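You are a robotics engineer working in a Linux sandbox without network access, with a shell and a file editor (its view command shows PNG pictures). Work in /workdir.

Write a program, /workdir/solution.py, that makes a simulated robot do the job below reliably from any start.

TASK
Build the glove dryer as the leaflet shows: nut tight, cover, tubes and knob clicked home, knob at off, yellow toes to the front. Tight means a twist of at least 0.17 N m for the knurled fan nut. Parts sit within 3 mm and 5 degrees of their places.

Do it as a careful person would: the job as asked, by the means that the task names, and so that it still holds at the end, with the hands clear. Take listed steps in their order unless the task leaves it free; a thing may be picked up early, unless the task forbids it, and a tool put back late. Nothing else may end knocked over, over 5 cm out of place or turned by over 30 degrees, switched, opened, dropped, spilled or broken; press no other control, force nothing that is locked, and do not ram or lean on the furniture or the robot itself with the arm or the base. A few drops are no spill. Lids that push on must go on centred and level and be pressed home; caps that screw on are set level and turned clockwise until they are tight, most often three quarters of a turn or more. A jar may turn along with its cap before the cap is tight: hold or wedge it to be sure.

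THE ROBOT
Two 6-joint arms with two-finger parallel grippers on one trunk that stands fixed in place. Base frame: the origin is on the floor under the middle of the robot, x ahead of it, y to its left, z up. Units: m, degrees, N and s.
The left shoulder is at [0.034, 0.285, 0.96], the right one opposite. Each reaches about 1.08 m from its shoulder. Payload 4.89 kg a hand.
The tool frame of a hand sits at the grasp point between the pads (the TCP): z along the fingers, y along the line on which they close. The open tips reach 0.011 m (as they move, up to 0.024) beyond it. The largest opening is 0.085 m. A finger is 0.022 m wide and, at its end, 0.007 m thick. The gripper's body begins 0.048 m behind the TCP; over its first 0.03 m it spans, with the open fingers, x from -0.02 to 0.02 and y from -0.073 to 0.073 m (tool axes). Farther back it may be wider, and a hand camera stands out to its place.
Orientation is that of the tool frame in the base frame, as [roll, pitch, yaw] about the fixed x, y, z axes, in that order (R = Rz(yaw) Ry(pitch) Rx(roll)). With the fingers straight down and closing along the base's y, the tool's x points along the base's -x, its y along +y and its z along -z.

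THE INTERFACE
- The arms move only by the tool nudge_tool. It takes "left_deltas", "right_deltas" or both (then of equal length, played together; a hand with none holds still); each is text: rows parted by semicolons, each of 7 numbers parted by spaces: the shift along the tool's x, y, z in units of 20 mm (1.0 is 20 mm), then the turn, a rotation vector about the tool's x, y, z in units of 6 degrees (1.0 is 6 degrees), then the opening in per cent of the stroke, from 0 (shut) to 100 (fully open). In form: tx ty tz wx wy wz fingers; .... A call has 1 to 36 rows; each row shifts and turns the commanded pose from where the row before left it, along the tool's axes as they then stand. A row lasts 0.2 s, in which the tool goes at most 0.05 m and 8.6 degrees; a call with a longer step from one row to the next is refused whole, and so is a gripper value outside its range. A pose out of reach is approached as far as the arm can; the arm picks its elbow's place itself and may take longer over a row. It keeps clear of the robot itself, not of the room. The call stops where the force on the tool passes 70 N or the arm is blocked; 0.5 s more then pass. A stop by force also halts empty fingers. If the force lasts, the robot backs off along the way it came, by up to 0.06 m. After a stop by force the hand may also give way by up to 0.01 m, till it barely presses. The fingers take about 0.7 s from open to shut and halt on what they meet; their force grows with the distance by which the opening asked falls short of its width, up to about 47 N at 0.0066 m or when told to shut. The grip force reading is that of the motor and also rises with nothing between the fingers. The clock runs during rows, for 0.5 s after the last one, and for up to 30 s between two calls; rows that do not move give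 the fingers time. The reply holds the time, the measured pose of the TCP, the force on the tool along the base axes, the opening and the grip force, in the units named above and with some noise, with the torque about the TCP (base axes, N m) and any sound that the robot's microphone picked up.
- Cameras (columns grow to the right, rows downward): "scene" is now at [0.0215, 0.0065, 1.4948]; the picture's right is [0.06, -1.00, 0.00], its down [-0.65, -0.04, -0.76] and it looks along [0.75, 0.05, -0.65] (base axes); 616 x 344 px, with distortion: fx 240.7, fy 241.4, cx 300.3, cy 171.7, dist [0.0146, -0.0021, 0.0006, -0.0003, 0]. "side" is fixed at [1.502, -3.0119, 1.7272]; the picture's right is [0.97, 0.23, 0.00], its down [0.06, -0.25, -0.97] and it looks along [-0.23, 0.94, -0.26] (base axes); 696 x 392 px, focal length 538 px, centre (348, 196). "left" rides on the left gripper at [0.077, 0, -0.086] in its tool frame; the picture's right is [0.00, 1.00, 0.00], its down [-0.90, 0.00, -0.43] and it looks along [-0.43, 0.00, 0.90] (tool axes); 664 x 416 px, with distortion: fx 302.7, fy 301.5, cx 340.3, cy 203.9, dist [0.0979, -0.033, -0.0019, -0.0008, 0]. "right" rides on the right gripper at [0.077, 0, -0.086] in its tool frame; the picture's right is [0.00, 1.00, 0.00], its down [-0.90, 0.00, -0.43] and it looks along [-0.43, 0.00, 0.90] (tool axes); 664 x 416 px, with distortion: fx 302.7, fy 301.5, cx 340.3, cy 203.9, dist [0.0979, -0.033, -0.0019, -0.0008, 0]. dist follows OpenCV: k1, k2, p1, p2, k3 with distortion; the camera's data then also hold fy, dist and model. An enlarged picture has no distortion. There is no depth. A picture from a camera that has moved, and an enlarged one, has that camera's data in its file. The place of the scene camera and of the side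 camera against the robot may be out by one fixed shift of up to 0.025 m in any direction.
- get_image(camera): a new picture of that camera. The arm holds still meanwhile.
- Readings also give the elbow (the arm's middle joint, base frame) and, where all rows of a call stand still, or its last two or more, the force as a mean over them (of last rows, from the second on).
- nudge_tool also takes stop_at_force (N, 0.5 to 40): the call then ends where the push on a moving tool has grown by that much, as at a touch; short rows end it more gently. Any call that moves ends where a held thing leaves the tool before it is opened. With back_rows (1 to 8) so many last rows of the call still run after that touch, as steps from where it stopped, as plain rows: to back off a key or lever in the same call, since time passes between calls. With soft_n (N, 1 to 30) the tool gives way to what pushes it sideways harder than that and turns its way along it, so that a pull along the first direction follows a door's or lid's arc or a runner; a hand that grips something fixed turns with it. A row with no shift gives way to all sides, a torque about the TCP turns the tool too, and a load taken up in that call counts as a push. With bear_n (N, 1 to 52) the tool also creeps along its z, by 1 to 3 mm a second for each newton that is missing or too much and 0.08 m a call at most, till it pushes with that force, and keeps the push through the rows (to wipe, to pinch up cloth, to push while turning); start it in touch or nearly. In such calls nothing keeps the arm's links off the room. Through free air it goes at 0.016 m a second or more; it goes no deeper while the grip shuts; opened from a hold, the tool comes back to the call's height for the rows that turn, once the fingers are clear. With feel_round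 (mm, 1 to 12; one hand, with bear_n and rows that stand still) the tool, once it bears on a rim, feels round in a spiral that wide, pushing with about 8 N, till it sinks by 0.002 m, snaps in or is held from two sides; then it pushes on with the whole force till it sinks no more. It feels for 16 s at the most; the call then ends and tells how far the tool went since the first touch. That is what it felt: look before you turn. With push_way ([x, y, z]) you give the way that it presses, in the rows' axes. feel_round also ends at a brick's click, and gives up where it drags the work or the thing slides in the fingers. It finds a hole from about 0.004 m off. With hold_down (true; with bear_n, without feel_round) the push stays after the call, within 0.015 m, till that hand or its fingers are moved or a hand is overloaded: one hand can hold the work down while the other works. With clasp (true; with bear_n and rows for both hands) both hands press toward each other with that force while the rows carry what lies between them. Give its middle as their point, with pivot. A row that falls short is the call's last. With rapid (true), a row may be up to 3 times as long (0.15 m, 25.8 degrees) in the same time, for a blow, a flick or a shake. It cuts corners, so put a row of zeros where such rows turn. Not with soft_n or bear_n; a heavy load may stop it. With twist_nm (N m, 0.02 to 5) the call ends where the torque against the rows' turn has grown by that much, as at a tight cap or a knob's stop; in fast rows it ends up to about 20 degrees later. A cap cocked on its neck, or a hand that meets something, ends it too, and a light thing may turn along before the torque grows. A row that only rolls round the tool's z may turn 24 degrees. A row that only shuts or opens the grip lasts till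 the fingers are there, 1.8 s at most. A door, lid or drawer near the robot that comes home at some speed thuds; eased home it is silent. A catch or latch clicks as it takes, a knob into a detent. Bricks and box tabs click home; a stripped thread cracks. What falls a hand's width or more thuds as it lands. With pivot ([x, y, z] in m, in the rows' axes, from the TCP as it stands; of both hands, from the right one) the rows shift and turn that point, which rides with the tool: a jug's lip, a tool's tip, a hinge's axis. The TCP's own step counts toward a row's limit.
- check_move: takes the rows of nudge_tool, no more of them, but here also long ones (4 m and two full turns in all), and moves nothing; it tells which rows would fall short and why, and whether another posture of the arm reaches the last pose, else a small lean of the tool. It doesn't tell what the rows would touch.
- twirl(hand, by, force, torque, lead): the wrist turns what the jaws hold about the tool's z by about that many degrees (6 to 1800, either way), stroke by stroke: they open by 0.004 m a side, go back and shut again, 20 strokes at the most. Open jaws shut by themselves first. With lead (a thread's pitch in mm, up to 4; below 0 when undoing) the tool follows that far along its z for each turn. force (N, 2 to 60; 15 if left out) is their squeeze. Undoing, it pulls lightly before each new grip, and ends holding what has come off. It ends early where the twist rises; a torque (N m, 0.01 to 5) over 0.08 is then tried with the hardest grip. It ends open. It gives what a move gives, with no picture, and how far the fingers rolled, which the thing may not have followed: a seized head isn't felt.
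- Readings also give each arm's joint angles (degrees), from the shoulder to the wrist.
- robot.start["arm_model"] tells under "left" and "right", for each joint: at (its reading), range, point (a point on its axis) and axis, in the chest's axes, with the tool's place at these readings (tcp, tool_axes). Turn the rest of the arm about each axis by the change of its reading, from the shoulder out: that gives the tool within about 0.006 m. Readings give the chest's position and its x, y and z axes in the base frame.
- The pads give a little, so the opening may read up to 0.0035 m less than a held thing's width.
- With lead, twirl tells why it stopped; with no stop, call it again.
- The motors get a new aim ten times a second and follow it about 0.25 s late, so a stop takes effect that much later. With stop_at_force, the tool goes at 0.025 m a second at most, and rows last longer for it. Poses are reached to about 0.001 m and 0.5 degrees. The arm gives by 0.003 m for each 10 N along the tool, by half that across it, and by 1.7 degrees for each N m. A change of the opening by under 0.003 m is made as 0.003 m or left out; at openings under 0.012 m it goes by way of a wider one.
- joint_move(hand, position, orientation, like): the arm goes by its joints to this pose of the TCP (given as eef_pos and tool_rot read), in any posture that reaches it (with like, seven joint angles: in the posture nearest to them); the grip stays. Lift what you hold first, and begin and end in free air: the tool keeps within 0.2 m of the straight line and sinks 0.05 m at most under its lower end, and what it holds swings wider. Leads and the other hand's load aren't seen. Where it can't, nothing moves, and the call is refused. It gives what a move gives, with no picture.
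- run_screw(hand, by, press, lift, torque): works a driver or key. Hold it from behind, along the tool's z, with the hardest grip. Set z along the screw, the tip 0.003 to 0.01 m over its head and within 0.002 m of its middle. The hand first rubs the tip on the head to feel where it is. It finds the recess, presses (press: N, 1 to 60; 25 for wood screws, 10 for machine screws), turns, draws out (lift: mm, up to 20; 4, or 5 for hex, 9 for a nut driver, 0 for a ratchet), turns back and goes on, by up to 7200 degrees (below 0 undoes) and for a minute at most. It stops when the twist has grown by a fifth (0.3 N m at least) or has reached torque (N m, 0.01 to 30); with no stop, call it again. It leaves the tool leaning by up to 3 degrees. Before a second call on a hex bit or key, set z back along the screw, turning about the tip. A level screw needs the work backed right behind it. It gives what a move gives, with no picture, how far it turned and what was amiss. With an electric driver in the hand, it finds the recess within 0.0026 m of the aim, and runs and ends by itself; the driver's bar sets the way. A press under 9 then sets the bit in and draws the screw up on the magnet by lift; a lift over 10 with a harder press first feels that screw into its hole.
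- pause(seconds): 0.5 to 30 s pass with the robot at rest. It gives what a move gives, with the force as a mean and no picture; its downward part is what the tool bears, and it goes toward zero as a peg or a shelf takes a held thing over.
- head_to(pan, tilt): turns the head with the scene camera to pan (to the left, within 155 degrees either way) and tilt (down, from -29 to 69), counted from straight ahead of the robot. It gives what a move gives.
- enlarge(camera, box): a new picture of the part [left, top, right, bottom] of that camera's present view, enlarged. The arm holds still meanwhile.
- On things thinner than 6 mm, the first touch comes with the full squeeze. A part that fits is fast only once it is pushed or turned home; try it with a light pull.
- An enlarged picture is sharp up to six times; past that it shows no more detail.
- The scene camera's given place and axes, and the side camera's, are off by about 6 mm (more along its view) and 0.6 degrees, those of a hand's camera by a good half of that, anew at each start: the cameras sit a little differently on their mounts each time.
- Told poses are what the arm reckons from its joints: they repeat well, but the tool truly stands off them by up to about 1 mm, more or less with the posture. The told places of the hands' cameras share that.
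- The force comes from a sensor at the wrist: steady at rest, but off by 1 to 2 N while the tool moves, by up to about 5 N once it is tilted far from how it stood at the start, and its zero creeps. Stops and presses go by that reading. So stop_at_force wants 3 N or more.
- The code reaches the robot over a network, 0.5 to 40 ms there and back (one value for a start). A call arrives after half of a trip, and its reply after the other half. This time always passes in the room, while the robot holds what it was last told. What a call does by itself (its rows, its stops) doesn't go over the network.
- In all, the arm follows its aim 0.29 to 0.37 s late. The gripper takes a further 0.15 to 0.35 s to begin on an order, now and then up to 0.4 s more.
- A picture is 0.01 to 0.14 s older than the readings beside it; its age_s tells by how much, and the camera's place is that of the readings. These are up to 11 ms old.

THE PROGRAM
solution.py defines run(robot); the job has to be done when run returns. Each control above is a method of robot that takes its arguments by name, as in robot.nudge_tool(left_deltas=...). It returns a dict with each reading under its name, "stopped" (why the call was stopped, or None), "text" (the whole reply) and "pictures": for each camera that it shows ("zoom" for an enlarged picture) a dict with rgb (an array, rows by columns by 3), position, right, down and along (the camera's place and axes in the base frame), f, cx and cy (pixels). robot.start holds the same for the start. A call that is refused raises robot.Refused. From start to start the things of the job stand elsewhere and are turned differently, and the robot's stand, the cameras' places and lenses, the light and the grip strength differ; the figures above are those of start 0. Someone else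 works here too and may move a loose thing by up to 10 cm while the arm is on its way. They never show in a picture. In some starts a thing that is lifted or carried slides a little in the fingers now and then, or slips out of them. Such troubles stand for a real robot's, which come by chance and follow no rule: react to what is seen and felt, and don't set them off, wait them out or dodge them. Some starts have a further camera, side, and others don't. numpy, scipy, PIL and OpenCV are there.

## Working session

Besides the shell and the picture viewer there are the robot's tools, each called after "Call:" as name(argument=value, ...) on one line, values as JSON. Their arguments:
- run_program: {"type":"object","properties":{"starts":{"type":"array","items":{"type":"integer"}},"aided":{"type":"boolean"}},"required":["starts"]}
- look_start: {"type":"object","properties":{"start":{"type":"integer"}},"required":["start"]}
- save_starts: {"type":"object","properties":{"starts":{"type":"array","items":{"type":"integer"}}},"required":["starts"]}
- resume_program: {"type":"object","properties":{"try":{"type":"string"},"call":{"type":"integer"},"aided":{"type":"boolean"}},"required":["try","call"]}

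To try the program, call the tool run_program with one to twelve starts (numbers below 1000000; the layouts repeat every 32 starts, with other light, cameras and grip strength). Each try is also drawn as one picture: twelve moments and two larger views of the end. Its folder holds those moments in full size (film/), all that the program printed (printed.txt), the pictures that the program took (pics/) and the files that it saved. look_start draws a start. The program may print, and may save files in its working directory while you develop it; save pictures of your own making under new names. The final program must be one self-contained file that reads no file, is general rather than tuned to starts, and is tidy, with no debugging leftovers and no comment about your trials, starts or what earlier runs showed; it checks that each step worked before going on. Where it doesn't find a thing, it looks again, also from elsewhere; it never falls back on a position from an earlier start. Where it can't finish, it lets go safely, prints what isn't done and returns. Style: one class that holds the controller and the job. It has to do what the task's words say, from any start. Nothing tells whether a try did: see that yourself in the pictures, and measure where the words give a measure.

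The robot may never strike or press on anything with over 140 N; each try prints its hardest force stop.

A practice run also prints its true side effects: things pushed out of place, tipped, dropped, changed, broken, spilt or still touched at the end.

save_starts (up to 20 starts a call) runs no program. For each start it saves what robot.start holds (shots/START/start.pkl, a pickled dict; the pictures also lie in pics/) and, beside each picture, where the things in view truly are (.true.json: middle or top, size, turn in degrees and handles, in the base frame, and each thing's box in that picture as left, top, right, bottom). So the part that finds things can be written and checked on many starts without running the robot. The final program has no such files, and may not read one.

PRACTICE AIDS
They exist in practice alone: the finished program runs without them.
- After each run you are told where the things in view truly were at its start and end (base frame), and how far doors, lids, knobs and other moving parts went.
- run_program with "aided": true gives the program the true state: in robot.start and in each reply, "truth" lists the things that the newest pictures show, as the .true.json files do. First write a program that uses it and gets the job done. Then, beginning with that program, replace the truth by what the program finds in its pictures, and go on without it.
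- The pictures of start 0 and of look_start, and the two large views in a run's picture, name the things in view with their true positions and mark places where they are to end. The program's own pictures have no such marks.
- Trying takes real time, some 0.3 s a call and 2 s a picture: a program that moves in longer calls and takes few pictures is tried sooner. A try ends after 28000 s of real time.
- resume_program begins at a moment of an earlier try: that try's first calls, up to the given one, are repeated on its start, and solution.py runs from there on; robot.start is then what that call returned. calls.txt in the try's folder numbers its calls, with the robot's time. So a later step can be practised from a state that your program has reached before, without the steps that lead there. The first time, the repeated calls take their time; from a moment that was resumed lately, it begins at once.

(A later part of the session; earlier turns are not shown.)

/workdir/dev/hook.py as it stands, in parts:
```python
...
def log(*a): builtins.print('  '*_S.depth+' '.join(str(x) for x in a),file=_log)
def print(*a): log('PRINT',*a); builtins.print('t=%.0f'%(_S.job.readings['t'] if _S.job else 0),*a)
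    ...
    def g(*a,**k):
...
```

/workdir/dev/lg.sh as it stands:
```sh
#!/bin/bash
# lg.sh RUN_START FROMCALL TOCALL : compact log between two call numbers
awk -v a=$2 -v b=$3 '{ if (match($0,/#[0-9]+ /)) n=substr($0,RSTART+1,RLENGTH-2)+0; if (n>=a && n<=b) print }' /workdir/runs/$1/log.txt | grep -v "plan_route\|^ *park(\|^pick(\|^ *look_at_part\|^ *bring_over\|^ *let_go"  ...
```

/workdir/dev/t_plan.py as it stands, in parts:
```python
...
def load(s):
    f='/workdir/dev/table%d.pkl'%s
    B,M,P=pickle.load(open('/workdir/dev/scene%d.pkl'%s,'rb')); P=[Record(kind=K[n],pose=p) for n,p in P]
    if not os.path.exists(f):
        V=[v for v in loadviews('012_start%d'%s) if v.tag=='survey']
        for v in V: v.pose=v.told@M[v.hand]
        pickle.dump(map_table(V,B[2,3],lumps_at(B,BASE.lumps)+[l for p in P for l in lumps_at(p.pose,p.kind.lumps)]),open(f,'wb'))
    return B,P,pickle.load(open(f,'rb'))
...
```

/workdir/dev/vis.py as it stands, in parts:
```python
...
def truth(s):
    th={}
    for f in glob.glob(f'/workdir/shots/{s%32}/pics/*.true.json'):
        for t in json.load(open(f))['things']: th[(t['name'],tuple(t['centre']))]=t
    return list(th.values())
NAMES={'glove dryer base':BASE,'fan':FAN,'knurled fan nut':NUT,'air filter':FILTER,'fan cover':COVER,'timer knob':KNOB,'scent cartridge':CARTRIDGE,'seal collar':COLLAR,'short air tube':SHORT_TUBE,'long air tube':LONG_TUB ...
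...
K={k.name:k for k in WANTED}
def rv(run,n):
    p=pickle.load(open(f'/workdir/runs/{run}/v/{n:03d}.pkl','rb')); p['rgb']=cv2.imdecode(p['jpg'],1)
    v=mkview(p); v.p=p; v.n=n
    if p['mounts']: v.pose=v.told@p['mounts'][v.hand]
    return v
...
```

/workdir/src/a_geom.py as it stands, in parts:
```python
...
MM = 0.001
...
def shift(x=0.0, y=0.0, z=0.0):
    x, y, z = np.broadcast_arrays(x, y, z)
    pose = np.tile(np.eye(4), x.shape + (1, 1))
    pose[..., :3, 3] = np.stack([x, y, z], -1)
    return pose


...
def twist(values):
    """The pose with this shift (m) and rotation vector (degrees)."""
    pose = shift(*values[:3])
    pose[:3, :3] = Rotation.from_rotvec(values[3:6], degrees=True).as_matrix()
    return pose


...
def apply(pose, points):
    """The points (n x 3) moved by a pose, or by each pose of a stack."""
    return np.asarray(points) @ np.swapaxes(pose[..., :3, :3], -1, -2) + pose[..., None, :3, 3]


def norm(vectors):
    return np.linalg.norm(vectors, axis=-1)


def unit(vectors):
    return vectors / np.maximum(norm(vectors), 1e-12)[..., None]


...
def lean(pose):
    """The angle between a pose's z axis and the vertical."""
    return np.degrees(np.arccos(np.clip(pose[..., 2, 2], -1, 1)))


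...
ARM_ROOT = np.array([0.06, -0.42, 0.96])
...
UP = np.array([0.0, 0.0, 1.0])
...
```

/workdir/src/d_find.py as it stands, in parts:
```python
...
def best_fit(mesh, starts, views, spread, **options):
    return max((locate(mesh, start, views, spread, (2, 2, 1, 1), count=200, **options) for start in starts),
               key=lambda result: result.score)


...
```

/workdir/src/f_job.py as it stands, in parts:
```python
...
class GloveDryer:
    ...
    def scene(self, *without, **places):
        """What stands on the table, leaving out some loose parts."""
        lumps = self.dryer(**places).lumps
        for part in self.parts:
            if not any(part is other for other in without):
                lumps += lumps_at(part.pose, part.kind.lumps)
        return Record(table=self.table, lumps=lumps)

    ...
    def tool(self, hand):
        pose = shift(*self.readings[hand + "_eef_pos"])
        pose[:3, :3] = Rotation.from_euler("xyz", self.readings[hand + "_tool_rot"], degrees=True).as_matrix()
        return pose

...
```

```bash
cd /workdir && cat > dev/seats2.py <<'E'
import sys,re,glob,collections,numpy as np
run,kind=sys.argv[1:3]; out=[]
for f in sorted(glob.glob('/workdir/runs/%s_start*/log.txt'%run)):
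    s=f.split('start')[1].split('/')[0]; on=False; hand=''
    for l in open(f):
        if 'moved [' in l: hand=l.split('moved')[1].strip()
        if l.strip().startswith('find_in_hand'): sup=re.search(r'sup (\S+) match (\S+)',l).groups()
        m=re.match(r'\s*insert\(\[(.*?) <.*\], <(\S+) (\S+) (\S+) l(\d+) h(\S+)>',l)
        if m: on=m[1]==kind; g=np.array([float(m[i]) for i in (2,3,4)]); h=np.radians(float(m[6])); seq=[]; ln=180-int(m[5]); X=np.array([np.cos(h),np.sin(h)]); Y=np.array([-X[1],X[0]])
        m=re.search(r'#(\d+) t\d+ +([LR])\d+ <(\S+) (\S+) (\S+) .*?w(\S+)/.* g(\d+) F\[(.*?)\](.*)',l)
        if on and m:
            d=(np.array([float(m[i]) for i in (3,4,5)])-g)*1e3
            if "force': 4}" in l or 'feel' in l: seq.append('%s(%.1f %.1f %.0f g%s F%s)'%('f' if 'feel' in l else 'T' if 'STOP' in l else 'n',d[:2]@X,d[:2]@Y,d[2],m[7],m[8].split()[-1])); c=m[1]+m[2]
        if on and 'SEAT' in l:
            print(s,c,'t%d h%.0f'%(ln,np.degrees(h)),' '.join(seq),'end(%.1f %.1f %.0f)'%(d[:2]@X,d[:2]@Y,d[2]),'' if 'True miss' in l else 'FAIL',sup[0],re.sub(r' +',' ',hand.split(']')[1].replace('est-true',''))); on=False
E
python3 dev/seats2.py 017 collar
```

```text
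136 246R t10 h61 T(-0.3 0.3 10 g12 F0) f(0.6 1.4 -1 g12 F2) end(0.6 1.2 -1)  0.46  [-0.1 -2.6 -0.2
136 264R t0 h-179 T(0.6 -0.6 26 g9 F0) f(-1.0 -1.2 -1 g10 F2) end(-1.0 -1.2 -1)  0.59  [ 2.5 -1.4 -0. 
136 283R t20 h-164 T(0.0 0.5 25 g10 F0) f(-1.4 0.5 -3 g6 F2) end(-1.4 0.5 -3)  0.70  [ 2.9 -1.1 -0.9
136 318R t0 h-179 T(-0.5 0.6 18 g10 F0) f(-2.5 -0.2 -1 g11 F3) end(-2.5 -0.2 -1)  0.57  [ 1.7 -1.3 -0.3
137 205R t10 h-166 n(-0.3 -0.1 0 g15 F2) end(-0.6 -0.5 -0)  0.56  [ 0.7 -0.2 -1.3
137 221R t0 h179 T(-0.1 -0.3 -1 g15 F1) end(-0.1 -0.3 -1)  0.58  [ 0.1 -0.5 -1.2
137 240R t20 h-166 T(-0.5 0.1 -0 g12 F1) end(-0.5 0.1 -0)  0.61  [ 0. -0.1 -1. 
138 270R t10 h-147 T(-0.6 0.0 19 g8 F1) f(-1.5 -0.1 -1 g8 F1) end(-1.5 -0.1 -1)  0.46  [ 0.8 0.8 -0.6
138 288R t21 h-132 T(-0.6 0.3 27 g3 F1) f(-1.2 0.8 -1 g17 F2) end(-1.2 0.8 -1)  0.60  [ 1.8 2.1 -1.1
138 307L t0 h153 T(-0.2 0.4 26 g12 F0) f(0.9 1.7 -2 g18 F6) end(0.8 1.7 -2)  0.52  [-0.6 -1.5 -1.6
138 328L t30 h153 T(0.8 0.9 25 g8 F-2) f(1.4 1.3 -1 g14 F0) end(1.4 1.2 -1)  0.70  [-1.5 -1.2 -0.8
145 294R t10 h-153 n(0.5 -0.6 -0 g10 F2) T(0.5 -0.5 -0 g10 F1) end(0.5 -0.5 -0)  0.58  [0.3 0.6 0.3
145 328R t0 h177 T(-0.3 0.4 26 g2 F0) f(-0.3 0.7 -2 g9 F2) end(-0.3 0.6 -2)  0.54  [ 0.7 -0.6 -0.1
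145 468L t10 h162 T(-0.0 0.1 26 g3 F0) f(-0.8 -0.2 -1 g10 F1) end(-0.8 -0.2 -1)  0.53  [2.6 0.3 0.2
149 210R t20 h-169 T(0.0 -0.8 27 g3 F1) f(0.3 -1.4 24 g4 F1) f(-1.5 -1.6 18 g9 F2) end(-1.5 -1.6 18) FAIL 0.63  [ 3.5 1.5 -1.4
149 216R t11 h-154 T(-0.3 -0.3 28 g9 F0) f(-1.1 -2.5 3 g18 F2) end(-1.2 -2.4 3)  0.50  [1.5 0.4 0.8
149 246R t20 h176 T(-2.0 -0.1 18 g9 F0) f(-2.5 -0.3 -1 g9 F2) end(-2.5 -0.3 -1)  0.49  [ 5.1 0.1 -2. 
149 285R t0 h-169 T(-0.9 0.3 21 g17 F0) f(-2.0 0.2 -0 g16 F2) end(-2.0 0.1 -0)  0.47  [ 2.6 0.7 -2.1
149 303L t10 h161 T(-0.4 0.4 12 g8 F-1) f(-2.1 0.1 -2 g13 F1) end(-2.1 0.1 -2)  0.57  [ 0.8 -0.1 -1.8
151 345R t10 h45 T(-0.2 -0.1 24 g13 F0) f(-1.1 -0.6 -1 g17 F1) end(-1.1 -0.6 -1)  0.41  [ 0.3 -1.7 -1.8
151 366R t8 h105 T(0.3 0.0 27 g9 F0) f(-2.2 0.1 -4 g10 F1) end(-2.3 0.1 -5)  0.49  [ 0.8 -1. 0.7
151 385L t10 h-105 T(-0.3 0.7 26 g2 F0) f(1.9 -3.1 -2 g10 F4) end(1.8 -3.0 -2)  0.47  [ 1. 1.1 -0.9
151 409L t40 h150 T(-0.6 0.6 23 g7 F-1) f(-1.7 0.9 16 g7 F-1) f(-2.8 0.9 11 g6 F0) end(-2.8 0.9 11) FAIL 0.79  [ 3. -2.1 -1.7
151 415L t40 h150 T(-0.4 0.0 14 g6 F-1) f(-1.4 0.6 -1 g5 F1) end(-1.3 0.6 -1)  0.22  [ 3.6 -1.7 -11.8
151 470R t0 h-180 T(-0.5 0.1 27 g12 F0) f(0.7 -0.6 11 g12 F1) f(2.1 -1.2 8 g12 F7) end(2.1 -1.2 8) FAIL 0.24  [ 1. -0.4 -12.3
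151 479R t0 h180 T(-0.0 0.3 8 g11 F1) f(0.1 0.3 8 g11 F0) f(-0.0 0.3 8 g12 F1) end(-0.0 0.3 8) FAIL 0.22  [ 1.3 -0.7 -14.1
151 486R t0 h180 T(-0.1 -0.2 17 g11 F0) f(-0.0 0.5 7 g11 F1) f(-0.0 0.5 7 g11 F0) end(-0.0 0.5 7) FAIL 0.22  [ 1.4 -0.6 -14.5
151 506R t10 h180 T(-0.2 -0.1 22 g12 F0) f(-0.2 -0.5 12 g12 F1) f(0.0 -0.5 11 g12 F1) end(0.0 -0.5 11) FAIL 0.24  [ 4.3 0. -10.9
151 513R t10 h180 T(0.3 -0.4 18 g12 F0) f(0.3 -0.1 11 g11 F0) f(0.5 0.0 11 g12 F2) end(0.5 0.0 11) FAIL 0.24  [ 2.3 -0.7 -11.6
151 520R t10 h180 T(-0.5 -0.5 20 g12 F0) f(-0.1 -0.3 10 g12 F2) f(0.1 -0.4 10 g12 F2) end(0.1 -0.4 10) FAIL 0.26  [ 2.8 -1.2 -11.8
151 540R t20 h180 T(-0.4 -1.0 13 g12 F0) f(-0.7 -1.1 12 g12 F1) f(-0.6 -1.1 12 g12 F1) end(-0.6 -1.1 12) FAIL 0.41  [ 3.1 0.2 -10.8
151 547R t20 h180 T(0.1 -0.7 22 g12 F0) f(-0.6 -1.2 12 g11 F1) f(-0.4 -1.1 12 g12 F1) end(-0.4 -1.1 12) FAIL 0.41  [ 2.9 -0.1 -10.5
151 554R t20 h180 T(0.8 -0.7 18 g13 F1) f(-0.3 -1.1 12 g12 F1) f(-0.1 -1.1 12 g13 F0) end(-0.1 -1.1 12) FAIL 0.40  [ 3.6 -0.1 -10.6
154 195L t21 h132 T(0.6 0.2 25 g9 F0) f(-1.4 0.3 -2 g9 F0) end(-1.4 0.3 -2)  0.69  [ 0.2 -0.9 -1.3
154 228R t0 h177 T(-0.2 -0.0 -0 g16 F1) end(-0.2 -0.0 -0)  0.63  [ 0.5 -1.5 -0.2
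154 249L t21 h147 T(0.1 -0.3 12 g17 F0) f(-1.6 -0.7 -2 g15 F3) end(-1.6 -0.7 -2)  0.61  [ 0.3 -1. -1.3
154 269L t0 h162 T(-0.7 -0.4 19 g12 F0) f(-1.6 -0.7 -2 g10 F0) end(-1.6 -0.6 -2)  0.52  [ 2.1 -1.1 -0.5
155 247L t30 h-42 T(-0.1 0.9 0 g11 F1) end(-0.2 0.8 0)  0.52  [ 0.9 0.4 -0. 
155 279R t10 h167 T(1.1 0.2 25 g22 F1) f(1.1 1.1 19 g12 F2) f(1.8 2.2 18 g12 F2) end(1.8 2.2 18) FAIL 0.64  [ 1.4 -0. -0.9
155 285R t10 h167 T(-0.5 -0.0 15 g12 F1) f(-1.0 -0.0 -2 g17 F2) end(-1.0 -0.0 -2)  0.33  [-1.3 0.5 -3.9
155 302L t0 h167 T(-1.1 -0.1 16 g12 F1) f(-1.7 -0.2 -3 g10 F1) end(-1.7 -0.2 -3)  0.50  [ 1.5 -0.2 0.1
155 445L t22 h-58 T(-0.5 -0.5 20 g11 F0) f(-2.4 -0.3 -6 g14 F2) end(-2.5 -0.4 -6)  0.53  [-0.4 1.2 -5.2
159 229L t20 h135 T(-0.8 -0.8 15 g10 F0) f(0.5 -0.1 -2 g13 F8) end(0.4 -0.1 -2)  0.67  [ 0.2 -0.8 0.7
159 248R t21 h-135 T(0.0 -0.1 -0 g10 F1) end(0.1 -0.0 -0)  0.59  [ 0.8 0.4 -0.1
159 271L t20 h150 T(-0.3 0.7 26 g3 F0) f(-0.8 0.7 16 g10 F1) f(-1.3 1.2 -2 g11 F2) end(-1.3 1.2 -2)  0.70  [ 1. -0.1 0.5
159 291L t10 h165 T(-0.0 -0.3 25 g5 F0) f(-1.7 -0.2 -3 g12 F1) end(-1.6 -0.3 -3)  0.71  [ 0.6 -0.4 0.1
```

```bash
cd /workdir && cat dev/t_hand.py; cat dev/vis.py; dev/lg.sh 017_start136 272 290 230
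```

```text
exec(open('/workdir/dev/vis.py').read())
import re
def tv(v,k,pose):
    c=apply(pose,[k.mesh.centre])[0]; m=[t for t in (v.truth or []) if NAMES.get(t['name']) is k]
    if not m: return None
    t=min(m,key=lambda t:norm(c-t['centre'])); d=(c-t['centre'])*1e3
    return d if norm(d)<50 else None
rows=[]
for run in sys.argv[1:]:
    for f in sorted(glob.glob(f'/workdir/runs/{run}/v/[0-9]*.pkl')):
        p=pickle.load(open(f,'rb'))
        if not p['load']: continue
        v=rv(run,int(f[-7:-4])); k=K[p['load'][0]]; pose=v.tool@p['load'][1]
        mesh, pinch = getattr(k,'mesh_in_hand',k.mesh), v.tool @ shift(0, 0, 0.015)
        across = unit(np.cross(pinch[:3, 1], UP)); frame = pinch.copy(); frame[:3, :3] = np.stack([across, np.cross(UP, across), UP], -1)
        slides = shift(0, 0, -np.arange(0, min(0.04, 1.6 * mesh.centre[2]), 0.006)) @ pose
        a = best_fit(mesh, [pose], [v], [1.2, 0.5, 0, 0.3, 0.3, 0.3, 3], frame=frame)
        b = best_fit(mesh, slides, [v], [0.7, 0.5, 3, 0.3, 2, 0.3, 3], frame=frame)
        ch = inverse(frame) @ b.pose @ inverse(pose) @ frame
        d0,da=tv(v,k,pose),tv(v,k,a.pose)
        if k is COLLAR or b.score>a.score+.01 or a.score<.45 or (d0 is not None and norm(d0)>2.5):
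            print(run[-3:],v.n,k.name[:6],'tilt %.0f firm %.2f m%.2f slid %.2f dz %.1f lean %.1f'%(180-lean(v.tool),a.score,a.match,b.score,ch[2,3]*1e3,lean(ch)),'prior',None if d0 is None else d0.round(1),'firm',None if da is None else da.round(1))
import pickle,json,sys,time,glob
import os
os.environ['OMP_NUM_THREADS']='1'; os.environ['OPENBLAS_NUM_THREADS']='1'
for _f in sorted(glob.glob('/workdir/src/[a-f]_*.py')): exec(compile(open(_f).read(),_f,'exec'))
np.set_printoptions(suppress=True,linewidth=170,precision=4)
def mkview(p):
    v=make_view(p,p['hand'],p['tool'],p['width']); v.tag=p.get('tag'); v.width=p['width']; v.truth=p.get('truth'); v.rgb=v.pyramid[1]
    if 'pose' in p: v.pose=p['pose']
    return v
def loadviews(d): return [mkview(p) for p in pickle.load(open(f'/workdir/runs/{d}/views.pkl','rb'))]
def overlay(view,items,scale=1,count=900,crop=None,flip=True,hiding=()):
    im=cv2.resize(np.ascontiguousarray(view.rgb[...,::-1]),None,fx=scale,fy=scale,interpolation=cv2.INTER_CUBIC)
    allp=[]
    for mesh,pose in items:
        T=inverse(view.pose)@pose
        if apply(T,mesh.corners)[:,2].max()<0.02: continue
        p,n=outline(mesh,T,view,count,screens_in(view,hiding))
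        px=(project(view,apply(T,p))+0.5)*scale-0.5; allp.append(px)
        for u,v in np.rint(px).astype(int): im[v,u]=(255,0,255)
    if crop:
        c=np.vstack(allp[:1]) if allp and len(allp[0]) else np.array([view.size*scale/2]); c=(c.min(0)+c.max(0))/2; im=cv2.getRectSubPix(im,crop,(float(int(c[0]))+.5,float(int(c[1]))+.5))
    return np.ascontiguousarray(im[::-1,::-1]) if flip else im
def label(im,t): cv2.putText(im,t,(2,13),0,.45,(255,255,255),3); cv2.putText(im,t,(2,13),0,.45,(0,0,0),1); return im
def sheet(ims,cols,out='/tmp/a.png'):
    h=max(i.shape[0] for i in ims); w=max(i.shape[1] for i in ims)
    W=np.zeros((h*((len(ims)+cols-1)//cols),w*cols,3),np.uint8)
    for k,i in enumerate(ims): W[k//cols*h:k//cols*h+i.shape[0],k%cols*w:k%cols*w+i.shape[1]]=i
    cv2.imwrite(out,W)
def truth(s):
    th={}
    for f in glob.glob(f'/workdir/shots/{s%32}/pics/*.true.json'):
        for t in json.load(open(f))['things']: th[(t['name'],tuple(t['centre']))]=t
    return list(th.values())
NAMES={'glove dryer base':BASE,'fan':FAN,'knurled fan nut':NUT,'air filter':FILTER,'fan cover':COVER,'timer knob':KNOB,'scent cartridge':CARTRIDGE,'seal collar':COLLAR,'short air tube':SHORT_TUBE,'long air tube':LONG_TUBE,'glove nozzle':GLOVE,'boot nozzle':BOOT}
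WANTED=[s.kind for st in leaflet_steps() for s in st]
K={k.name:k for k in WANTED}
def rv(run,n):
    p=pickle.load(open(f'/workdir/runs/{run}/v/{n:03d}.pkl','rb')); p['rgb']=cv2.imdecode(p['jpg'],1)
    v=mkview(p); v.p=p; v.n=n
    if p['mounts']: v.pose=v.told@p['mounts'][v.hand]
    return v
def crop_at(v,pt,size=(300,240),scale=1,items=(),hiding=()):
    im=overlay(v,items,scale,flip=False,hiding=hiding); c=(project(v,apply(inverse(v.pose),[pt]))[0]+.5)*scale
    return np.ascontiguousarray(cv2.getRectSubPix(im,size,(float(int(c[0]))+.5,float(int(c[1]))+.5))[::-1,::-1])
#272 t548 R1 <.6885 .3260 .7831 l160 h-135> w61.9/62.0 g0 F[ 0 -1 0] 
#273 t549 R4 <.6932 .3305 .7672 l160 h-135> w61.9/62.0 g0 F[0 0 0] g6 
#274 t551 R3 <.6932 .3305 .7674 l160 h-135> w43.5/44.5 g2 F[0 0 1] 
#275 t553 R4 <.6931 .3302 .7807 l160 h-135> w43.5/44.5 g3 F[0 0 0] g8 
install([collar <-.0950 .0550 .0610 l0 h0>], <.8144 -.2800 .8009 l0 h16>)
#276 t554 R3 <.6483 .2764 .8590 l160 h-135> w43.5/44.5 g2 F[0 0 0] 
#277 t558 R13 <.7453 -.2921 .8917 l160 h-164> w43.5/44.5 g2 F[0 0 0] 
#278 t560 R1 <.7442 -.2932 .8926 l160 h-164> w43.5/44.5 g3 F[ 0 -1 0] 
#279 t561 R2 <.8126 -.2809 .8926 l160 h-164> w43.5/44.5 g3 F[-1 0 0] 
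find_in_hand() = fit(sup .70 match .93 seen 146 vals [ 2.2 -.2 0. -.1 .5 0. .2]) 
<.8159 -.2801 .8651 l0 h16> moved [ 2.1 -.3 0. -.1 .5 0. ] est-true [ 2.9 -1.1 -.9] yaw .0
base [view105] fit(sup .58 match .73 seen 172 vals [ .6 1.8 -0. 0. -0. .1 -0. ]) est-true [ 1.8 .1 -.1] yaw -.6
insert([collar <-.0950 .0550 .0610 l0 h0>], <.8118 -.2791 .8284 l160 h-164>)
#281 t563 R1 <.8118 -.2796 .8626 l159 h-163> w43.5/44.5 g3 F[0 0 0] g6 
#282 t565 R23 <.8119 -.2796 .8533 l159 h-163> w45.9/44.5 g10 F[0 0 0] g4 STOP touch
#283 t571 R3 <.8133 -.2792 .8257 l159 h-164> w46.2/44.5 g6 F[0 0 2] {'bear_n': 10, 'feel_round': 4} STOP it sank and bears again, or is held from two sides; the commanded pose is now the measured one
#284 t573 R5 <.8133 -.2792 .8257 l159 h-164> w46.2/44.5 g6 F[-1 -1 6] {'bear_n': 5.0} 
SEAT collar True miss [ 1.5 -.1 -2.7] tilt 20 fast False
#285 t575 R3 <.8133 -.2792 .8257 l159 h-164> w61.9/62.0 g0 F[0 0 0] 
#286 t577 R6 <.7922 -.2845 .8788 l159 h-164> w61.9/62.0 g0 F[ 0 -1 -1] 
#287 t578 R1 <.7932 -.2854 .8819 l159 h-164> w61.9/62.0 g0 F[ 0 0 -1] 
secure([collar <-.0950 .0550 .0610 l0 h0>])
base [view106] fit(sup .59 match .85 seen 187 vals [ 0. .1 0. 0. -0. 0. 0. ]) est-true [ 1.8 .2 -.1] yaw -.5
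find_at_place() = fit(sup .84 match .98 seen 124 vals [ 0. -.5 -.5 .1 -.1 -0. 1.9] beside .5 above -.5 lean .1 turned .0) 
AT collar [106] est-true [ 1.3 -.8 -.6] yaw .0
MOVE(collar left <.8565 .2861 .7399 l0 h-15> tool<.8565 .2861 .7638 l180 h165> w48 -> <.6680 .1000 .7399 l0 h-15> tool<.6680 .1000 .7638 l180 h165> cost 5.0 table) 
#289 t581 R11 <.4193 -.4507 1.1186 l180 h-180> w61.9/62.0 g0 F[0 0 0] 
#290 t585 L12 <.8559 .2871 .8232 l180 h165> w62.6/62.0 g0 F[0 0 0] 
see [view107] fit(sup .70 match .96 seen 196 vals [-0.4 .4 0. 0. -0. 0. .6]) 
now [collar <.8560 .2865 .7399 l0 h-15>] est-true [ 1. -.5 -.1] yaw .0
```

```bash
cd /workdir && cat > dev/t_hand2.py <<'E'
exec(open('/workdir/dev/vis.py').read())
import re,collections
SP=[[1.2,.5,0,.3,.3,.3,3],[.01,.01,.01,.01,.01,.01,3],[1.2,.5,1,.3,.3,.3,3],[.8,.5,1.2,.3,.3,.3,3],[.6,.5,1.5,.3,.3,.3,3],[.8,.5,1.2,.3,1.5,.3,3],[.8,.5,1.2,.3,.3,.3,1]]
res=collections.defaultdict(list)
for f in sorted(glob.glob('/workdir/runs/%s_start*/log.txt'%sys.argv[1])):
    run=f.split('/')[-2]
    for l in open(f):
        m=re.search(r'base \[view(\d+)\]',l)
        if m: n=int(m[1])
        if 'moved [' in l: mv=np.array(l.split('moved [')[1].split(']')[0].split(),float)
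        m=re.search(r'SEAT (.*) True miss \[(.*)\] tilt (\S+)',l)
        if not m: continue
        miss=np.array(m[2].split(),float); v=rv(run,n); k=K[m[1]]
        if not v.p['load'] or abs(miss[2])>8: continue
        pose=v.tool@v.p['load'][1]; pinch=v.tool@shift(0,0,.015); across=unit(np.cross(pinch[:3,1],UP)); frame=pinch.copy(); frame[:3,:3]=np.stack([across,np.cross(UP,across),UP],-1)
        foot=[0,0,0] if lean(pose)<90 else [0,0,2*k.mesh.centre[2]]
        old=apply(pose@twist(mv*[MM,MM,MM,1,1,1]),[foot])[0]
        sgn=np.sign((v.pose[:3,3]-pinch[:3,3])@across)
        row=[]
        for sp in SP:
            r=best_fit(k.mesh_in_hand,[pose],[v],sp,frame=frame); new=apply(r.pose,[foot])[0]
            e=(miss+(new-old)*1e3)@frame[:3,:3]; row.append([e[0]*sgn,e[1],r.score])
        res[m[1]].append(row)
for k,v in res.items():
    v=np.array(v); print('%-12s n%d'%(k,len(v)),' | '.join('%4.1f %.1f %.1f s%.2f'%(v[:,i,0].mean(),np.sqrt((v[:,i,0]**2).mean()),np.sqrt((v[:,i,1]**2).mean()),v[:,i,2].mean()) for i in range(len(SP))))
E
time python3 dev/t_hand2.py 017
```

```text
fan          n10 -0.8 1.5 0.4 s0.72 | -0.2 0.7 0.6 s0.59 | -0.4 0.9 0.4 s0.72 | -0.3 0.8 0.4 s0.72 | -0.3 0.7 0.4 s0.72 | -0.5 1.0 0.4 s0.74 |  0.1 0.6 0.4 s0.72
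fan nut      n10 -0.3 0.6 0.3 s0.72 |  0.5 0.6 0.5 s0.50 | -0.1 0.5 0.3 s0.72 |  0.1 0.4 0.3 s0.71 |  0.3 0.5 0.3 s0.71 |  0.1 0.4 0.3 s0.71 | -0.0 0.4 0.4 s0.71
filter       n10 -0.8 1.4 0.3 s0.73 | -0.4 1.1 0.4 s0.52 | -0.4 1.0 0.3 s0.73 | -0.4 1.0 0.3 s0.73 | -0.4 1.0 0.3 s0.73 | -0.4 1.0 0.3 s0.73 | -0.0 0.8 0.3 s0.73
cover        n10 -0.2 0.6 0.2 s0.44 | -0.1 0.4 0.3 s0.42 | -0.1 0.5 0.2 s0.44 | -0.1 0.4 0.2 s0.43 | -0.1 0.3 0.2 s0.43 | -0.3 0.6 0.2 s0.45 |  0.1 0.3 0.2 s0.43
knob         n9 -0.0 0.8 0.8 s0.60 |  0.1 0.8 0.7 s0.50 |  0.0 0.7 0.8 s0.60 |  0.1 0.8 0.8 s0.60 |  0.1 0.8 0.8 s0.60 |  0.4 0.8 0.8 s0.65 |  0.1 0.7 0.8 s0.59
cartridge    n9 -1.4 2.2 0.8 s0.61 | -0.4 1.3 0.7 s0.46 | -0.8 1.7 0.7 s0.61 | -0.6 1.5 0.7 s0.61 | -0.5 1.3 0.7 s0.61 | -0.3 1.4 0.7 s0.64 | -0.4 1.5 0.7 s0.61
collar       n34 -0.7 1.3 0.9 s0.49 | -0.4 1.3 1.0 s0.40 | -0.7 1.2 0.9 s0.49 | -0.5 1.1 0.9 s0.49 | -0.4 1.2 0.9 s0.49 | -0.2 1.1 0.9 s0.54 | -0.8 1.3 0.9 s0.50
short tube   n10 -0.9 1.6 0.3 s0.68 | -0.8 1.5 0.6 s0.57 | -0.6 1.3 0.3 s0.71 | -0.6 1.3 0.3 s0.71 | -0.7 1.4 0.3 s0.71 | -0.5 1.5 0.3 s0.72 | -0.6 1.2 0.3 s0.71
long tube    n11 -0.3 0.9 0.5 s0.66 |  0.0 1.0 0.8 s0.54 | -0.1 0.8 0.5 s0.67 | -0.1 0.8 0.4 s0.67 | -0.0 0.8 0.5 s0.67 |  0.1 0.6 0.5 s0.67 |  0.1 0.8 0.5 s0.67
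glove nozzle n8 -0.2 1.4 0.9 s0.74 | -0.0 1.4 0.9 s0.59 | -0.1 1.2 0.9 s0.74 | -0.1 1.1 0.9 s0.74 | -0.0 1.2 0.9 s0.74 |  0.1 1.1 0.9 s0.73 |  0.2 1.0 0.9 s0.73
boot nozzle  n6 -0.4 1.1 0.3 s0.65 |  0.0 0.8 0.4 s0.50 | -0.1 0.8 0.3 s0.64 | -0.0 0.8 0.3 s0.64 |  0.0 0.8 0.3 s0.64 |  0.0 0.8 0.3 s0.64 |  0.3 0.8 0.3 s0.65
real	0m12.227s
user	0m11.746s
sys	0m0.275s
```

```bash
cd /workdir && python3 - <<'E'
import re,glob,collections,numpy as np
r=collections.defaultdict(list); q=collections.defaultdict(list); a=collections.defaultdict(list)
for f in sorted(glob.glob('runs/017_start*/log.txt')):
    for l in open(f):
        m=re.search(r'MOVE\((.*?) (left|right)',l)
        if m: k=m[1]
        m=re.search(r'find_in_hand\(\) = fit\(sup (\S+) match (\S+)',l)
        if m: r[k].append(round(float(m[1])*(.3+.7*float(m[2])),2))
        m=re.search(r'see \[view.*fit\(sup (\S+) match (\S+)',l)
        if m: q[k].append(round(float(m[1])*(.3+.7*float(m[2])),2))
        m=re.search(r'find_at_place\(\) = fit\(sup (\S+) match (\S+)',l)
        if m: s=round(float(m[1])*(.3+.7*float(m[2])),2)
        m=re.search(r'AT (.*?) \[',l)
        if m: a[m[1]].append(s)
for k in r: print(k,'hand',sorted(r[k])[:16 if k=='collar' else 5],'med',np.median(r[k]),'| see',sorted(q[k])[:4],np.median(q[k]),'| at',sorted(a[k])[:5],np.median(a[k]))
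E
dev/lg.sh 017_start151 416 470 200 | grep -v "^#"
```

```text
SEAT collar True miss [ .8 -1.2 -.6] tilt 40 fast False
secure([collar <.1100 -.0520 .0610 l0 h0>])
base [view176] fit(sup .49 match .59 seen 181 vals [ 2.4 .5 0. -0. -0. .5 0. ]) est-true [ 3.4 1.7 -1.2] yaw .7
find_at_place() = fit(sup .36 match .68 seen 133 vals [-0.8 -1.2 1.1 -.3 -.2 0. 3.3] beside 1.4 above 19.1 lean .4 turned .0) 
AT collar [176] est-true [ 7. -2.2 -4.2] yaw .0
adjust([collar <.1100 -.0520 .0610 l0 h0>], fit(sup .36 match .68 seen 133 vals [-0.8 -1.2 1.1 -.3 -.2 0. 3.3] beside 1.4 above 19.1 lean .4 turned .0))
secure([collar <.1100 -.0520 .0610 l0 h0>])
base [view177] fit(sup .56 match .78 seen 175 vals [-2.1 -1.1 0. 0. -0. -.3 0. ]) est-true [ 1.3 .6 -1.2] yaw .4
find_at_place() = fit(sup .47 match .96 seen 123 vals [-0.5 1.4 1.2 -.1 -.7 -0. 7. ] beside 1.5 above 13.2 lean .7 turned .0) 
AT collar [177] est-true [ 4.5 -.4 -10. ] yaw .0
adjust([collar <.1100 -.0520 .0610 l0 h0>], fit(sup .47 match .96 seen 123 vals [-0.5 1.4 1.2 -.1 -.7 -0. 7. ] beside 1.5 above 13.2 lean .7 turned .0))
secure([collar <.1100 -.0520 .0610 l0 h0>])
base [view178] fit(sup .56 match .78 seen 171 vals [ .1 .1 0. -0. -0. -.1 0. ]) est-true [ 1.4 .6 -1.2] yaw .3
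find_at_place() = fit(sup .46 match .98 seen 125 vals [-0.4 1.2 1.6 0. -.6 -0. 6.9] beside 1.3 above 13.6 lean .6 turned .0) 
AT collar [178] est-true [ 4.6 -.4 -9.7] yaw -.0
adjust([collar <.1100 -.0520 .0610 l0 h0>], fit(sup .46 match .98 seen 125 vals [-0.4 1.2 1.6 0. -.6 -0. 6.9] beside 1.3 above 13.6 lean .6 turned .0))
secure([collar <.1100 -.0520 .0610 l0 h0>])
base [view179] fit(sup .55 match .76 seen 174 vals [-0. .2 0. 0. -0. .1 0. ]) est-true [ 1.4 .8 -1.2] yaw .4
find_at_place() = fit(sup .45 match .97 seen 122 vals [ .2 1.3 6. .1 -.6 0. 7.9] beside 1.3 above 12.0 lean .7 turned .0) 
AT collar [179] est-true [ 5.3 -.2 -11.3] yaw .0
PRINT trying again, as the collar does not sit right
free_hands()
MOVE(collar right <.8184 -.2832 .8117 l1 h0> tool<.8181 -.2833 .8357 l179 h-180> w48 -> <.8181 -.2845 .7998 l0 h0> tool<.8181 -.2845 .8237 l180 h-180> cost 2.5 site) 
see [view180] fit(sup .44 match .94 seen 105 vals [-1.9 1.1 .3 -.8 -2.3 -0. 1.5]) 
now [collar <.8167 -.2822 .8121 l3 h0>] est-true [ 3.4 .9 -10.9] yaw .0
install([collar <.1100 -.0520 .0610 l0 h0>], <.8181 -.2845 .7998 l0 h0>)
find_in_hand() = fit(sup .24 match .41 seen 177 vals [-1.1 .2 -0. 0. .1 0. 0. ]) 
<.8180 -.2834 .8647 l0 h0> moved [-1.1 .2 0. 0. .1 0. ] est-true [ 1. -.4 -12.3] yaw .0
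base [view181] fit(sup .55 match .79 seen 153 vals [0. 0. 0. 0. 0. 0. 0.]) est-true [ 1.5 .8 -1.2] yaw .4
insert([collar <.1100 -.0520 .0610 l0 h0>], <.8182 -.2845 .8231 l180 h-180>)
SEAT collar False miss [-2.1 1.2 8.2] tilt 0 fast FalseTraceback (most recent call last):
  File "<stdin>", line 14, in <module>
NameError: name 's' is not defined
```

```bash
cd /workdir && cat > dev/scores.py <<'E'
import re,glob,collections,numpy as np,sys
r=collections.defaultdict(list); q=collections.defaultdict(list); a=collections.defaultdict(list)
sc=lambda m: round(float(m[1])*(.3+.7*float(m[2])),2)
for f in sorted(sum([glob.glob('/workdir/runs/%s_start*/log.txt'%x) for x in sys.argv[1:]],[])):
    for l in open(f):
        m=re.search(r'MOVE\((.*?) (left|right)',l)
        if m: k=m[1]
        m=re.search(r'find_in_hand\(\) = fit\(sup (\S+) match (\S+)',l)
        if m: r[k].append(sc(m))
        m=re.search(r'see \[view.*fit\(sup (\S+) match (\S+)',l)
        if m: q[k].append(sc(m))
        m=re.search(r'find_at_place\(\) = fit\(sup (\S+) match (\S+)',l)
        if m: s=sc(m)
        m=re.search(r' AT ([a-z ]*) \[',l)
        if m: a[m[1]].append(s)
for k in r: print(k,'hand',sorted(r[k])[:16 if k=='collar' else 5],np.median(r[k]),'| see',sorted(q[k])[:4],np.median(q[k]),'| at',sorted(a[k])[:8 if k=='collar' else 4],np.median(a[k]))
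E
python3 dev/scores.py 017
```

```text
fan hand [0.65, 0.66, 0.66, 0.7, 0.71] 0.715 | see [0.7, 0.73, 0.76, 0.76] 0.81 | at [0.81, 0.83, 0.83, 0.84] 0.85
fan nut hand [0.63, 0.69, 0.69, 0.7, 0.7] 0.705 | see [0.38, 0.4, 0.44, 0.44] 0.49 | at [0.42, 0.46, 0.48, 0.51] 0.535
filter hand [0.65, 0.65, 0.66, 0.71, 0.71] 0.72 | see [0.61, 0.63, 0.66, 0.67] 0.725 | at [0.69, 0.71, 0.73, 0.76] 0.8049999999999999
cover hand [0.33, 0.39, 0.4, 0.41, 0.44] 0.445 | see [0.47, 0.49, 0.51, 0.54] 0.54 | at [0.37, 0.43, 0.44, 0.44] 0.495
knob hand [0.55, 0.57, 0.57, 0.57, 0.62] 0.62 | see [0.09, 0.53, 0.55, 0.57] 0.645 | at [0.54, 0.61, 0.62, 0.62] 0.675
cartridge hand [0.54, 0.56, 0.56, 0.59, 0.59] 0.59 | see [0.4, 0.42, 0.61, 0.66] 0.67 | at [0.45, 0.51, 0.58, 0.6] 0.71
collar hand [0.01, 0.01, 0.04, 0.13, 0.13, 0.13, 0.14, 0.17, 0.17, 0.18, 0.18, 0.19, 0.25, 0.32, 0.32, 0.33] 0.46 | see [0.05, 0.14, 0.2, 0.24] 0.65 | at [0.28, 0.44, 0.45, 0.46, 0.64, 0.64, 0.65, 0.67] 0.75
short tube hand [0.28, 0.43, 0.55, 0.6, 0.62] 0.66 | see [0.02, 0.47, 0.5, 0.51] 0.62 | at [0.31, 0.57, 0.58, 0.67] 0.69
long tube hand [0.46, 0.52, 0.53, 0.56, 0.59] 0.65 | see [0.45, 0.51, 0.55, 0.56] 0.665 | at [0.37, 0.41, 0.49, 0.55] 0.64
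glove nozzle hand [0.63, 0.63, 0.63, 0.64, 0.67] 0.74 | see [0.02, 0.56, 0.58, 0.62] 0.6799999999999999 | at [0.59, 0.61, 0.63, 0.63] 0.69
boot nozzle hand [0.55, 0.63, 0.64, 0.67, 0.68] 0.68 | see [0.75, 0.76, 0.77, 0.77] 0.77 | at [0.54, 0.59, 0.6, 0.63] 0.76
```

```bash
cd /workdir && cat dev/t_plan.py; (for r in 017_start150 017_start154 017_start145; do python3 dev/t_job.py $r & done; wait; for r in 017_start151 017_start155 146; do python3 dev/t_job.py $r & done; wait;  for r in 130 135 016_start142; do python3 dev/t_job.py $r & done; wait) 2>&1; nproc
```

```text
exec(open('/workdir/dev/vis.py').read())
K={k.name:k for k in WANTED}
def load(s):
    f='/workdir/dev/table%d.pkl'%s
    B,M,P=pickle.load(open('/workdir/dev/scene%d.pkl'%s,'rb')); P=[Record(kind=K[n],pose=p) for n,p in P]
    if not os.path.exists(f):
        V=[v for v in loadviews('012_start%d'%s) if v.tag=='survey']
        for v in V: v.pose=v.told@M[v.hand]
        pickle.dump(map_table(V,B[2,3],lumps_at(B,BASE.lumps)+[l for p in P for l in lumps_at(p.pose,p.kind.lumps)]),open(f,'wb'))
    return B,P,pickle.load(open(f,'rb'))
if __name__=='__main__':
  ims=[]
  for s in (128,129,130,132,133,135,142,146,147,157):
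    B,P,T=load(s)
    im=np.stack([T.edge>0,T.clutter>0,T.leaflet>0],-1)*np.array([90,80,80]); im[distance_to([l for p in P for l in lumps_at(p.pose,p.kind.lumps)]+lumps_at(B,BASE.lumps),grid_points(.75))<0]=255
    sc=Record(table=T,lumps=[l for p in P for l in lumps_at(p.pose,p.kind.lumps)]+lumps_at(B,BASE.lumps))
    for p in resting_places(sc,COLLAR): c=np.rint((p[:2,3]-GRID_CORNER)/CELL).astype(int); im[c[1]-1:c[1]+2,c[0]-1:c[0]+2]=(0,0,255)
    ims.append(im.transpose(1,0,2)[::-1,::-1].astype('u1'))
  sheet(ims,5)
017_start154 moves 19 t 18 cart~ w16 R10:1>10:0, coll~ w48 L0:0>0:0, long w36 R20:1>70:4, shor w36 L18:0>80:5, 
  FAIL glove nozzle site 0.1 [(array([1.03, 0.03]), 85, np.float64(inf))]

017_start150 moves 20 t 18 
  FAIL cartridge site 0.3 [(array([ 1.06, -0.12]), 39, np.float64(inf))]
, coll~ w48 L0:0>0:0, long_ w36 L0:0>0:0, boot~ w43 L0:0>0:0
017_start145 moves 20 t 17 coll~ w48 L0:0>0:0, 
  FAIL collar site 0.0 []
, 
  FAIL collar site 0.0 []
, long_ w36 L10:0>10:0, shor w36 L10:0>80:5, glov~ w44 L40:1>40:1, boot~ w43 L0:0>0:0
017_start151 moves 19 t 15 coll~ w48 L0:0>0:0, 
  FAIL collar site 0.0 []
, shor_ w36 L0:0>0:0, boot~ w43 L0:0>0:0, 
  FAIL boot nozzle site 0.1 [(array([ 1.1 , -0.22]), -117, np.float64(inf))]

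146 moves 20 t 18 cart~ w16 R20:2>20:0, long~ w36 L40:1>50:2, shor w36 L42:2>50:2, glov w54 R10:0>10:0, boot~ w43 L0:0>0:0, 
  FAIL boot nozzle site 0.1 [(array([ 1.13, -0.3 ]), 1, np.float64(inf))]

017_start155 moves 19 t 20 boot~ w44 L20:3>20:0
130 moves 17 t 16 shor w36 R18:3>80:5, 
  FAIL long tube site 0.0 [(array([ 1.11, -0.26]), 127, np.float64(inf))]
, boot w70 R10:0>10:0
135 moves 21 t 17 coll~ w48 L0:0>0:0, long~ w36 L30:1>30:1, shor w36 L30:1>60:3, glov~ w17 L0:0>0:0, boot~ w41 L0:0>0:0, 
  FAIL boot nozzle site 0.1 [(array([ 1.07, -0.18]), 62, np.float64(inf))]

016_start142 moves 20 t 21 
  FAIL fan nut site inf [(array([ 0.64, -0.04]), 0, np.float64(0.3))]
, 
  FAIL knob site inf [(array([ 0.76, -0.07]), 149, np.float64(0.0))]
, coll~ w48 L10:0>10:0, coll~ w48 L0:0>0:0, shor~ w36 L40:1>50:2, glov w54 R20:0>20:0, glov w44 L50:2>50:3, boot~ w43 L10:0>10:0
2
```

```bash
cd /workdir && cat > /tmp/far.py <<'E'
exec(open('/workdir/dev/vis.py').read())
for s in range(32):
    T=truth(s); b=[t for t in T if t['name']=='glove dryer base'][0]; o=[]
    for t in T:
        if t['name'] not in NAMES: continue
        c=np.array(t['centre']); r=min(norm((c-ARM_ROOT*[1,k,1])[:2]) for k in(1,-1)); sh=min(norm((c-[.034,.285*k,.96])) for k in(1,-1))
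        if r>.99: o.append('%s(%.2f %.2f y%.0f r%.3f sh%.2f)'%(NAMES[t['name']].name[:6],c[0],c[1],t.get('yaw',0),r,sh))
    print(s,'base %.2f %.2f y%.0f'%(*b['centre'][:2],b.get('yaw',0)),' '.join(o))
E
python3 /tmp/far.py; python3 - <<'E'
import json,glob
for t in json.load(open(sorted(glob.glob('/workdir/shots/18/pics/*scene.true.json'))[0]))['things']: print(t)
E
```

```text
0 base 0.88 -0.19 y-90 
1 base 0.89 -0.08 y-89 
2 base 0.88 -0.21 y-45 
3 base 0.87 -0.17 y-90 
4 base 0.91 -0.16 y-98 glove (1.04 0.15 y-118 r1.021 sh1.03) long t(1.07 0.34 y85 r1.014 sh1.06)
5 base 0.89 -0.16 y-93 fan(0.99 0.05 y65 r1.004 sh1.01)
6 base 0.89 -0.18 y74 
7 base 0.87 -0.17 y-90 boot n(1.07 -0.18 y62 r1.041 sh1.06) long t(1.04 0.16 y167 r1.011 sh1.02)
8 base 0.87 -0.18 y92 
9 base 0.86 -0.20 y89 
10 base 0.87 -0.13 y-87 boot n(1.04 -0.15 y-25 r1.016 sh1.03)
11 base 0.85 -0.21 y-91 fan(1.00 -0.09 y23 r0.999 sh1.01) collar(1.08 0.41 y159 r1.017 sh1.07)
12 base 0.90 -0.17 y-90 
13 base 0.89 -0.15 y-89 
14 base 0.93 -0.14 y86 fan(0.99 0.07 y171 r0.996 sh1.00)
15 base 0.88 -0.18 y-91 glove (1.01 0.14 y173 r0.991 sh1.00)
16 base 0.90 -0.16 y-91 boot n(1.07 0.43 y-150 r1.006 sh1.06)
17 base 0.88 -0.18 y-93 glove (1.03 0.06 y24 r1.038 sh1.04)
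18 base 0.87 -0.18 y-95 cartri(1.02 -0.14 y1 r1.000 sh1.02) collar(1.03 0.02 y64 r1.046 sh1.05) boot n(1.13 -0.30 y1 r1.074 sh1.11)
19 base 0.89 -0.19 y-86 
20 base 0.87 -0.09 y-94 collar(1.06 0.26 y-2 r1.010 sh1.05)
21 base 0.90 -0.14 y101 
22 base 0.88 -0.12 y-90 cartri(1.06 -0.12 y-141 r1.047 sh1.06)
23 base 0.87 -0.17 y-90 boot n(1.09 -0.22 y-117 r1.054 sh1.08)
24 base 0.90 -0.16 y-87 fan(1.02 0.15 y-22 r1.001 sh1.02)
25 base 0.92 -0.18 y-85 
26 base 0.87 -0.07 y-93 glove (1.03 0.03 y-94 r1.051 sh1.05)
27 base 0.90 -0.09 y-103 boot n(1.09 -0.35 y-90 r1.035 sh1.08)
28 base 0.86 -0.19 y-93 
29 base 0.94 -0.21 y177 
30 base 0.91 -0.16 y-81 
31 base 0.87 -0.07 y-90 glove (1.10 0.48 y27 r1.047 sh1.10)
{'name': 'glove dryer base', 'centre': [0.867, -0.184, 0.787], 'size': [0.3, 0.2, 0.094], 'yaw': -95.0, 'tilt': 0, 'foot_top_z': [0.74, 0.834], 'box': [304, 129, 390, 178]}
{'name': 'fan', 'centre': [0.723, 0.073, 0.749], 'size': [0.042, 0.04, 0.018], 'yaw': 168.0, 'tilt': 0, 'foot_top_z': [0.74, 0.758], 'box': [270, 180, 282, 192]}
{'name': 'air filter', 'centre': [0.846, 0.313, 0.759], 'size': [0.058, 0.058, 0.038], 'yaw': -131.0, 'tilt': 0, 'foot_top_z': [0.74, 0.778], 'box': [203, 153, 222, 171]}
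{'name': 'scent cartridge', 'centre': [1.021, -0.144, 0.76], 'size': [0.036, 0.016, 0.04], 'yaw': 1.0, 'tilt': 0, 'foot_top_z': [0.74, 0.78], 'box': [327, 126, 332, 131]}
{'name': 'seal collar', 'centre': [0.689, 0.355, 0.746], 'size': [0.048, 0.048, 0.012], 'yaw': 137.0, 'tilt': 0, 'foot_top_z': [0.74, 0.752], 'box': [184, 189, 200, 202]}
{'name': 'boot nozzle', 'centre': [0.786, 0.428, 0.77], 'size': [0.044, 0.074, 0.06], 'yaw': 127.0, 'tilt': 0, 'foot_top_z': [0.74, 0.8], 'box': [167, 159, 186, 184]}
{'name': 'seal collar', 'centre': [1.027, 0.02, 0.746], 'size': [0.048, 0.048, 0.012], 'yaw': 64.0, 'tilt': 0, 'foot_top_z': [0.74, 0.752], 'box': [286, 130, 296, 139]}
{'name': 'boot nozzle', 'centre': [1.127, -0.297, 0.77], 'size': [0.044, 0.074, 0.06], 'yaw': 1.0, 'tilt': 0, 'foot_top_z': [0.74, 0.8], 'box': [353, 108, 371, 124]}
{'name': 'seal collar', 'centre': [0.691, 0.171, 0.746], 'size': [0.048, 0.048, 0.012], 'yaw': 149.0, 'tilt': 0, 'foot_top_z': [0.74, 0.752], 'box': [240, 188, 254, 200]}
{'name': 'glove nozzle', 'centre': [0.81, 0.021, 0.781], 'size': [0.054, 0.044, 0.083], 'yaw': 12.0, 'tilt': 0, 'foot_top_z': [0.74, 0.823], 'box': [285, 150, 297, 175]}
{'name': 'seal collar', 'centre': [0.772, 0.147, 0.746], 'size': [0.048, 0.048, 0.012], 'yaw': 24.0, 'tilt': 0, 'foot_top_z': [0.74, 0.752], 'box': [249, 172, 263, 183]}
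{'name': 'glove nozzle', 'centre': [0.851, -0.418, 0.781], 'size': [0.054, 0.044, 0.083], 'yaw': -70.0, 'tilt': 0, 'foot_top_z': [0.74, 0.823], 'box': [399, 144, 415, 165]}
{'name': 'knurled fan nut', 'centre': [0.685, -0.016, 0.745], 'size': [0.025, 0.024, 0.011], 'yaw': -180.0, 'tilt': 0, 'foot_top_z': [0.74, 0.751], 'box': [299, 191, 306, 198]}
{'name': 'fan cover', 'centre': [0.679, -0.232, 0.77], 'size': [0.067, 0.066, 0.061], 'yaw': -150.0, 'tilt': 0, 'foot_top_z': [0.74, 0.801], 'box': [355, 180, 377, 203]}
{'name': 'timer knob', 'centre': [0.69, -0.123, 0.748], 'size': [0.031, 0.029, 0.016], 'yaw': -27.0, 'tilt': 0, 'foot_top_z': [0.74, 0.756], 'box': [329, 188, 338, 197]}
{'name': 'long air tube', 'centre': [1.008, 0.259, 0.758], 'size': [0.036, 0.036, 0.14], 'yaw': 21.0, 'tilt': 90, 'foot_top_z': [0.74, 0.776], 'box': [215, 128, 250, 144]}
```

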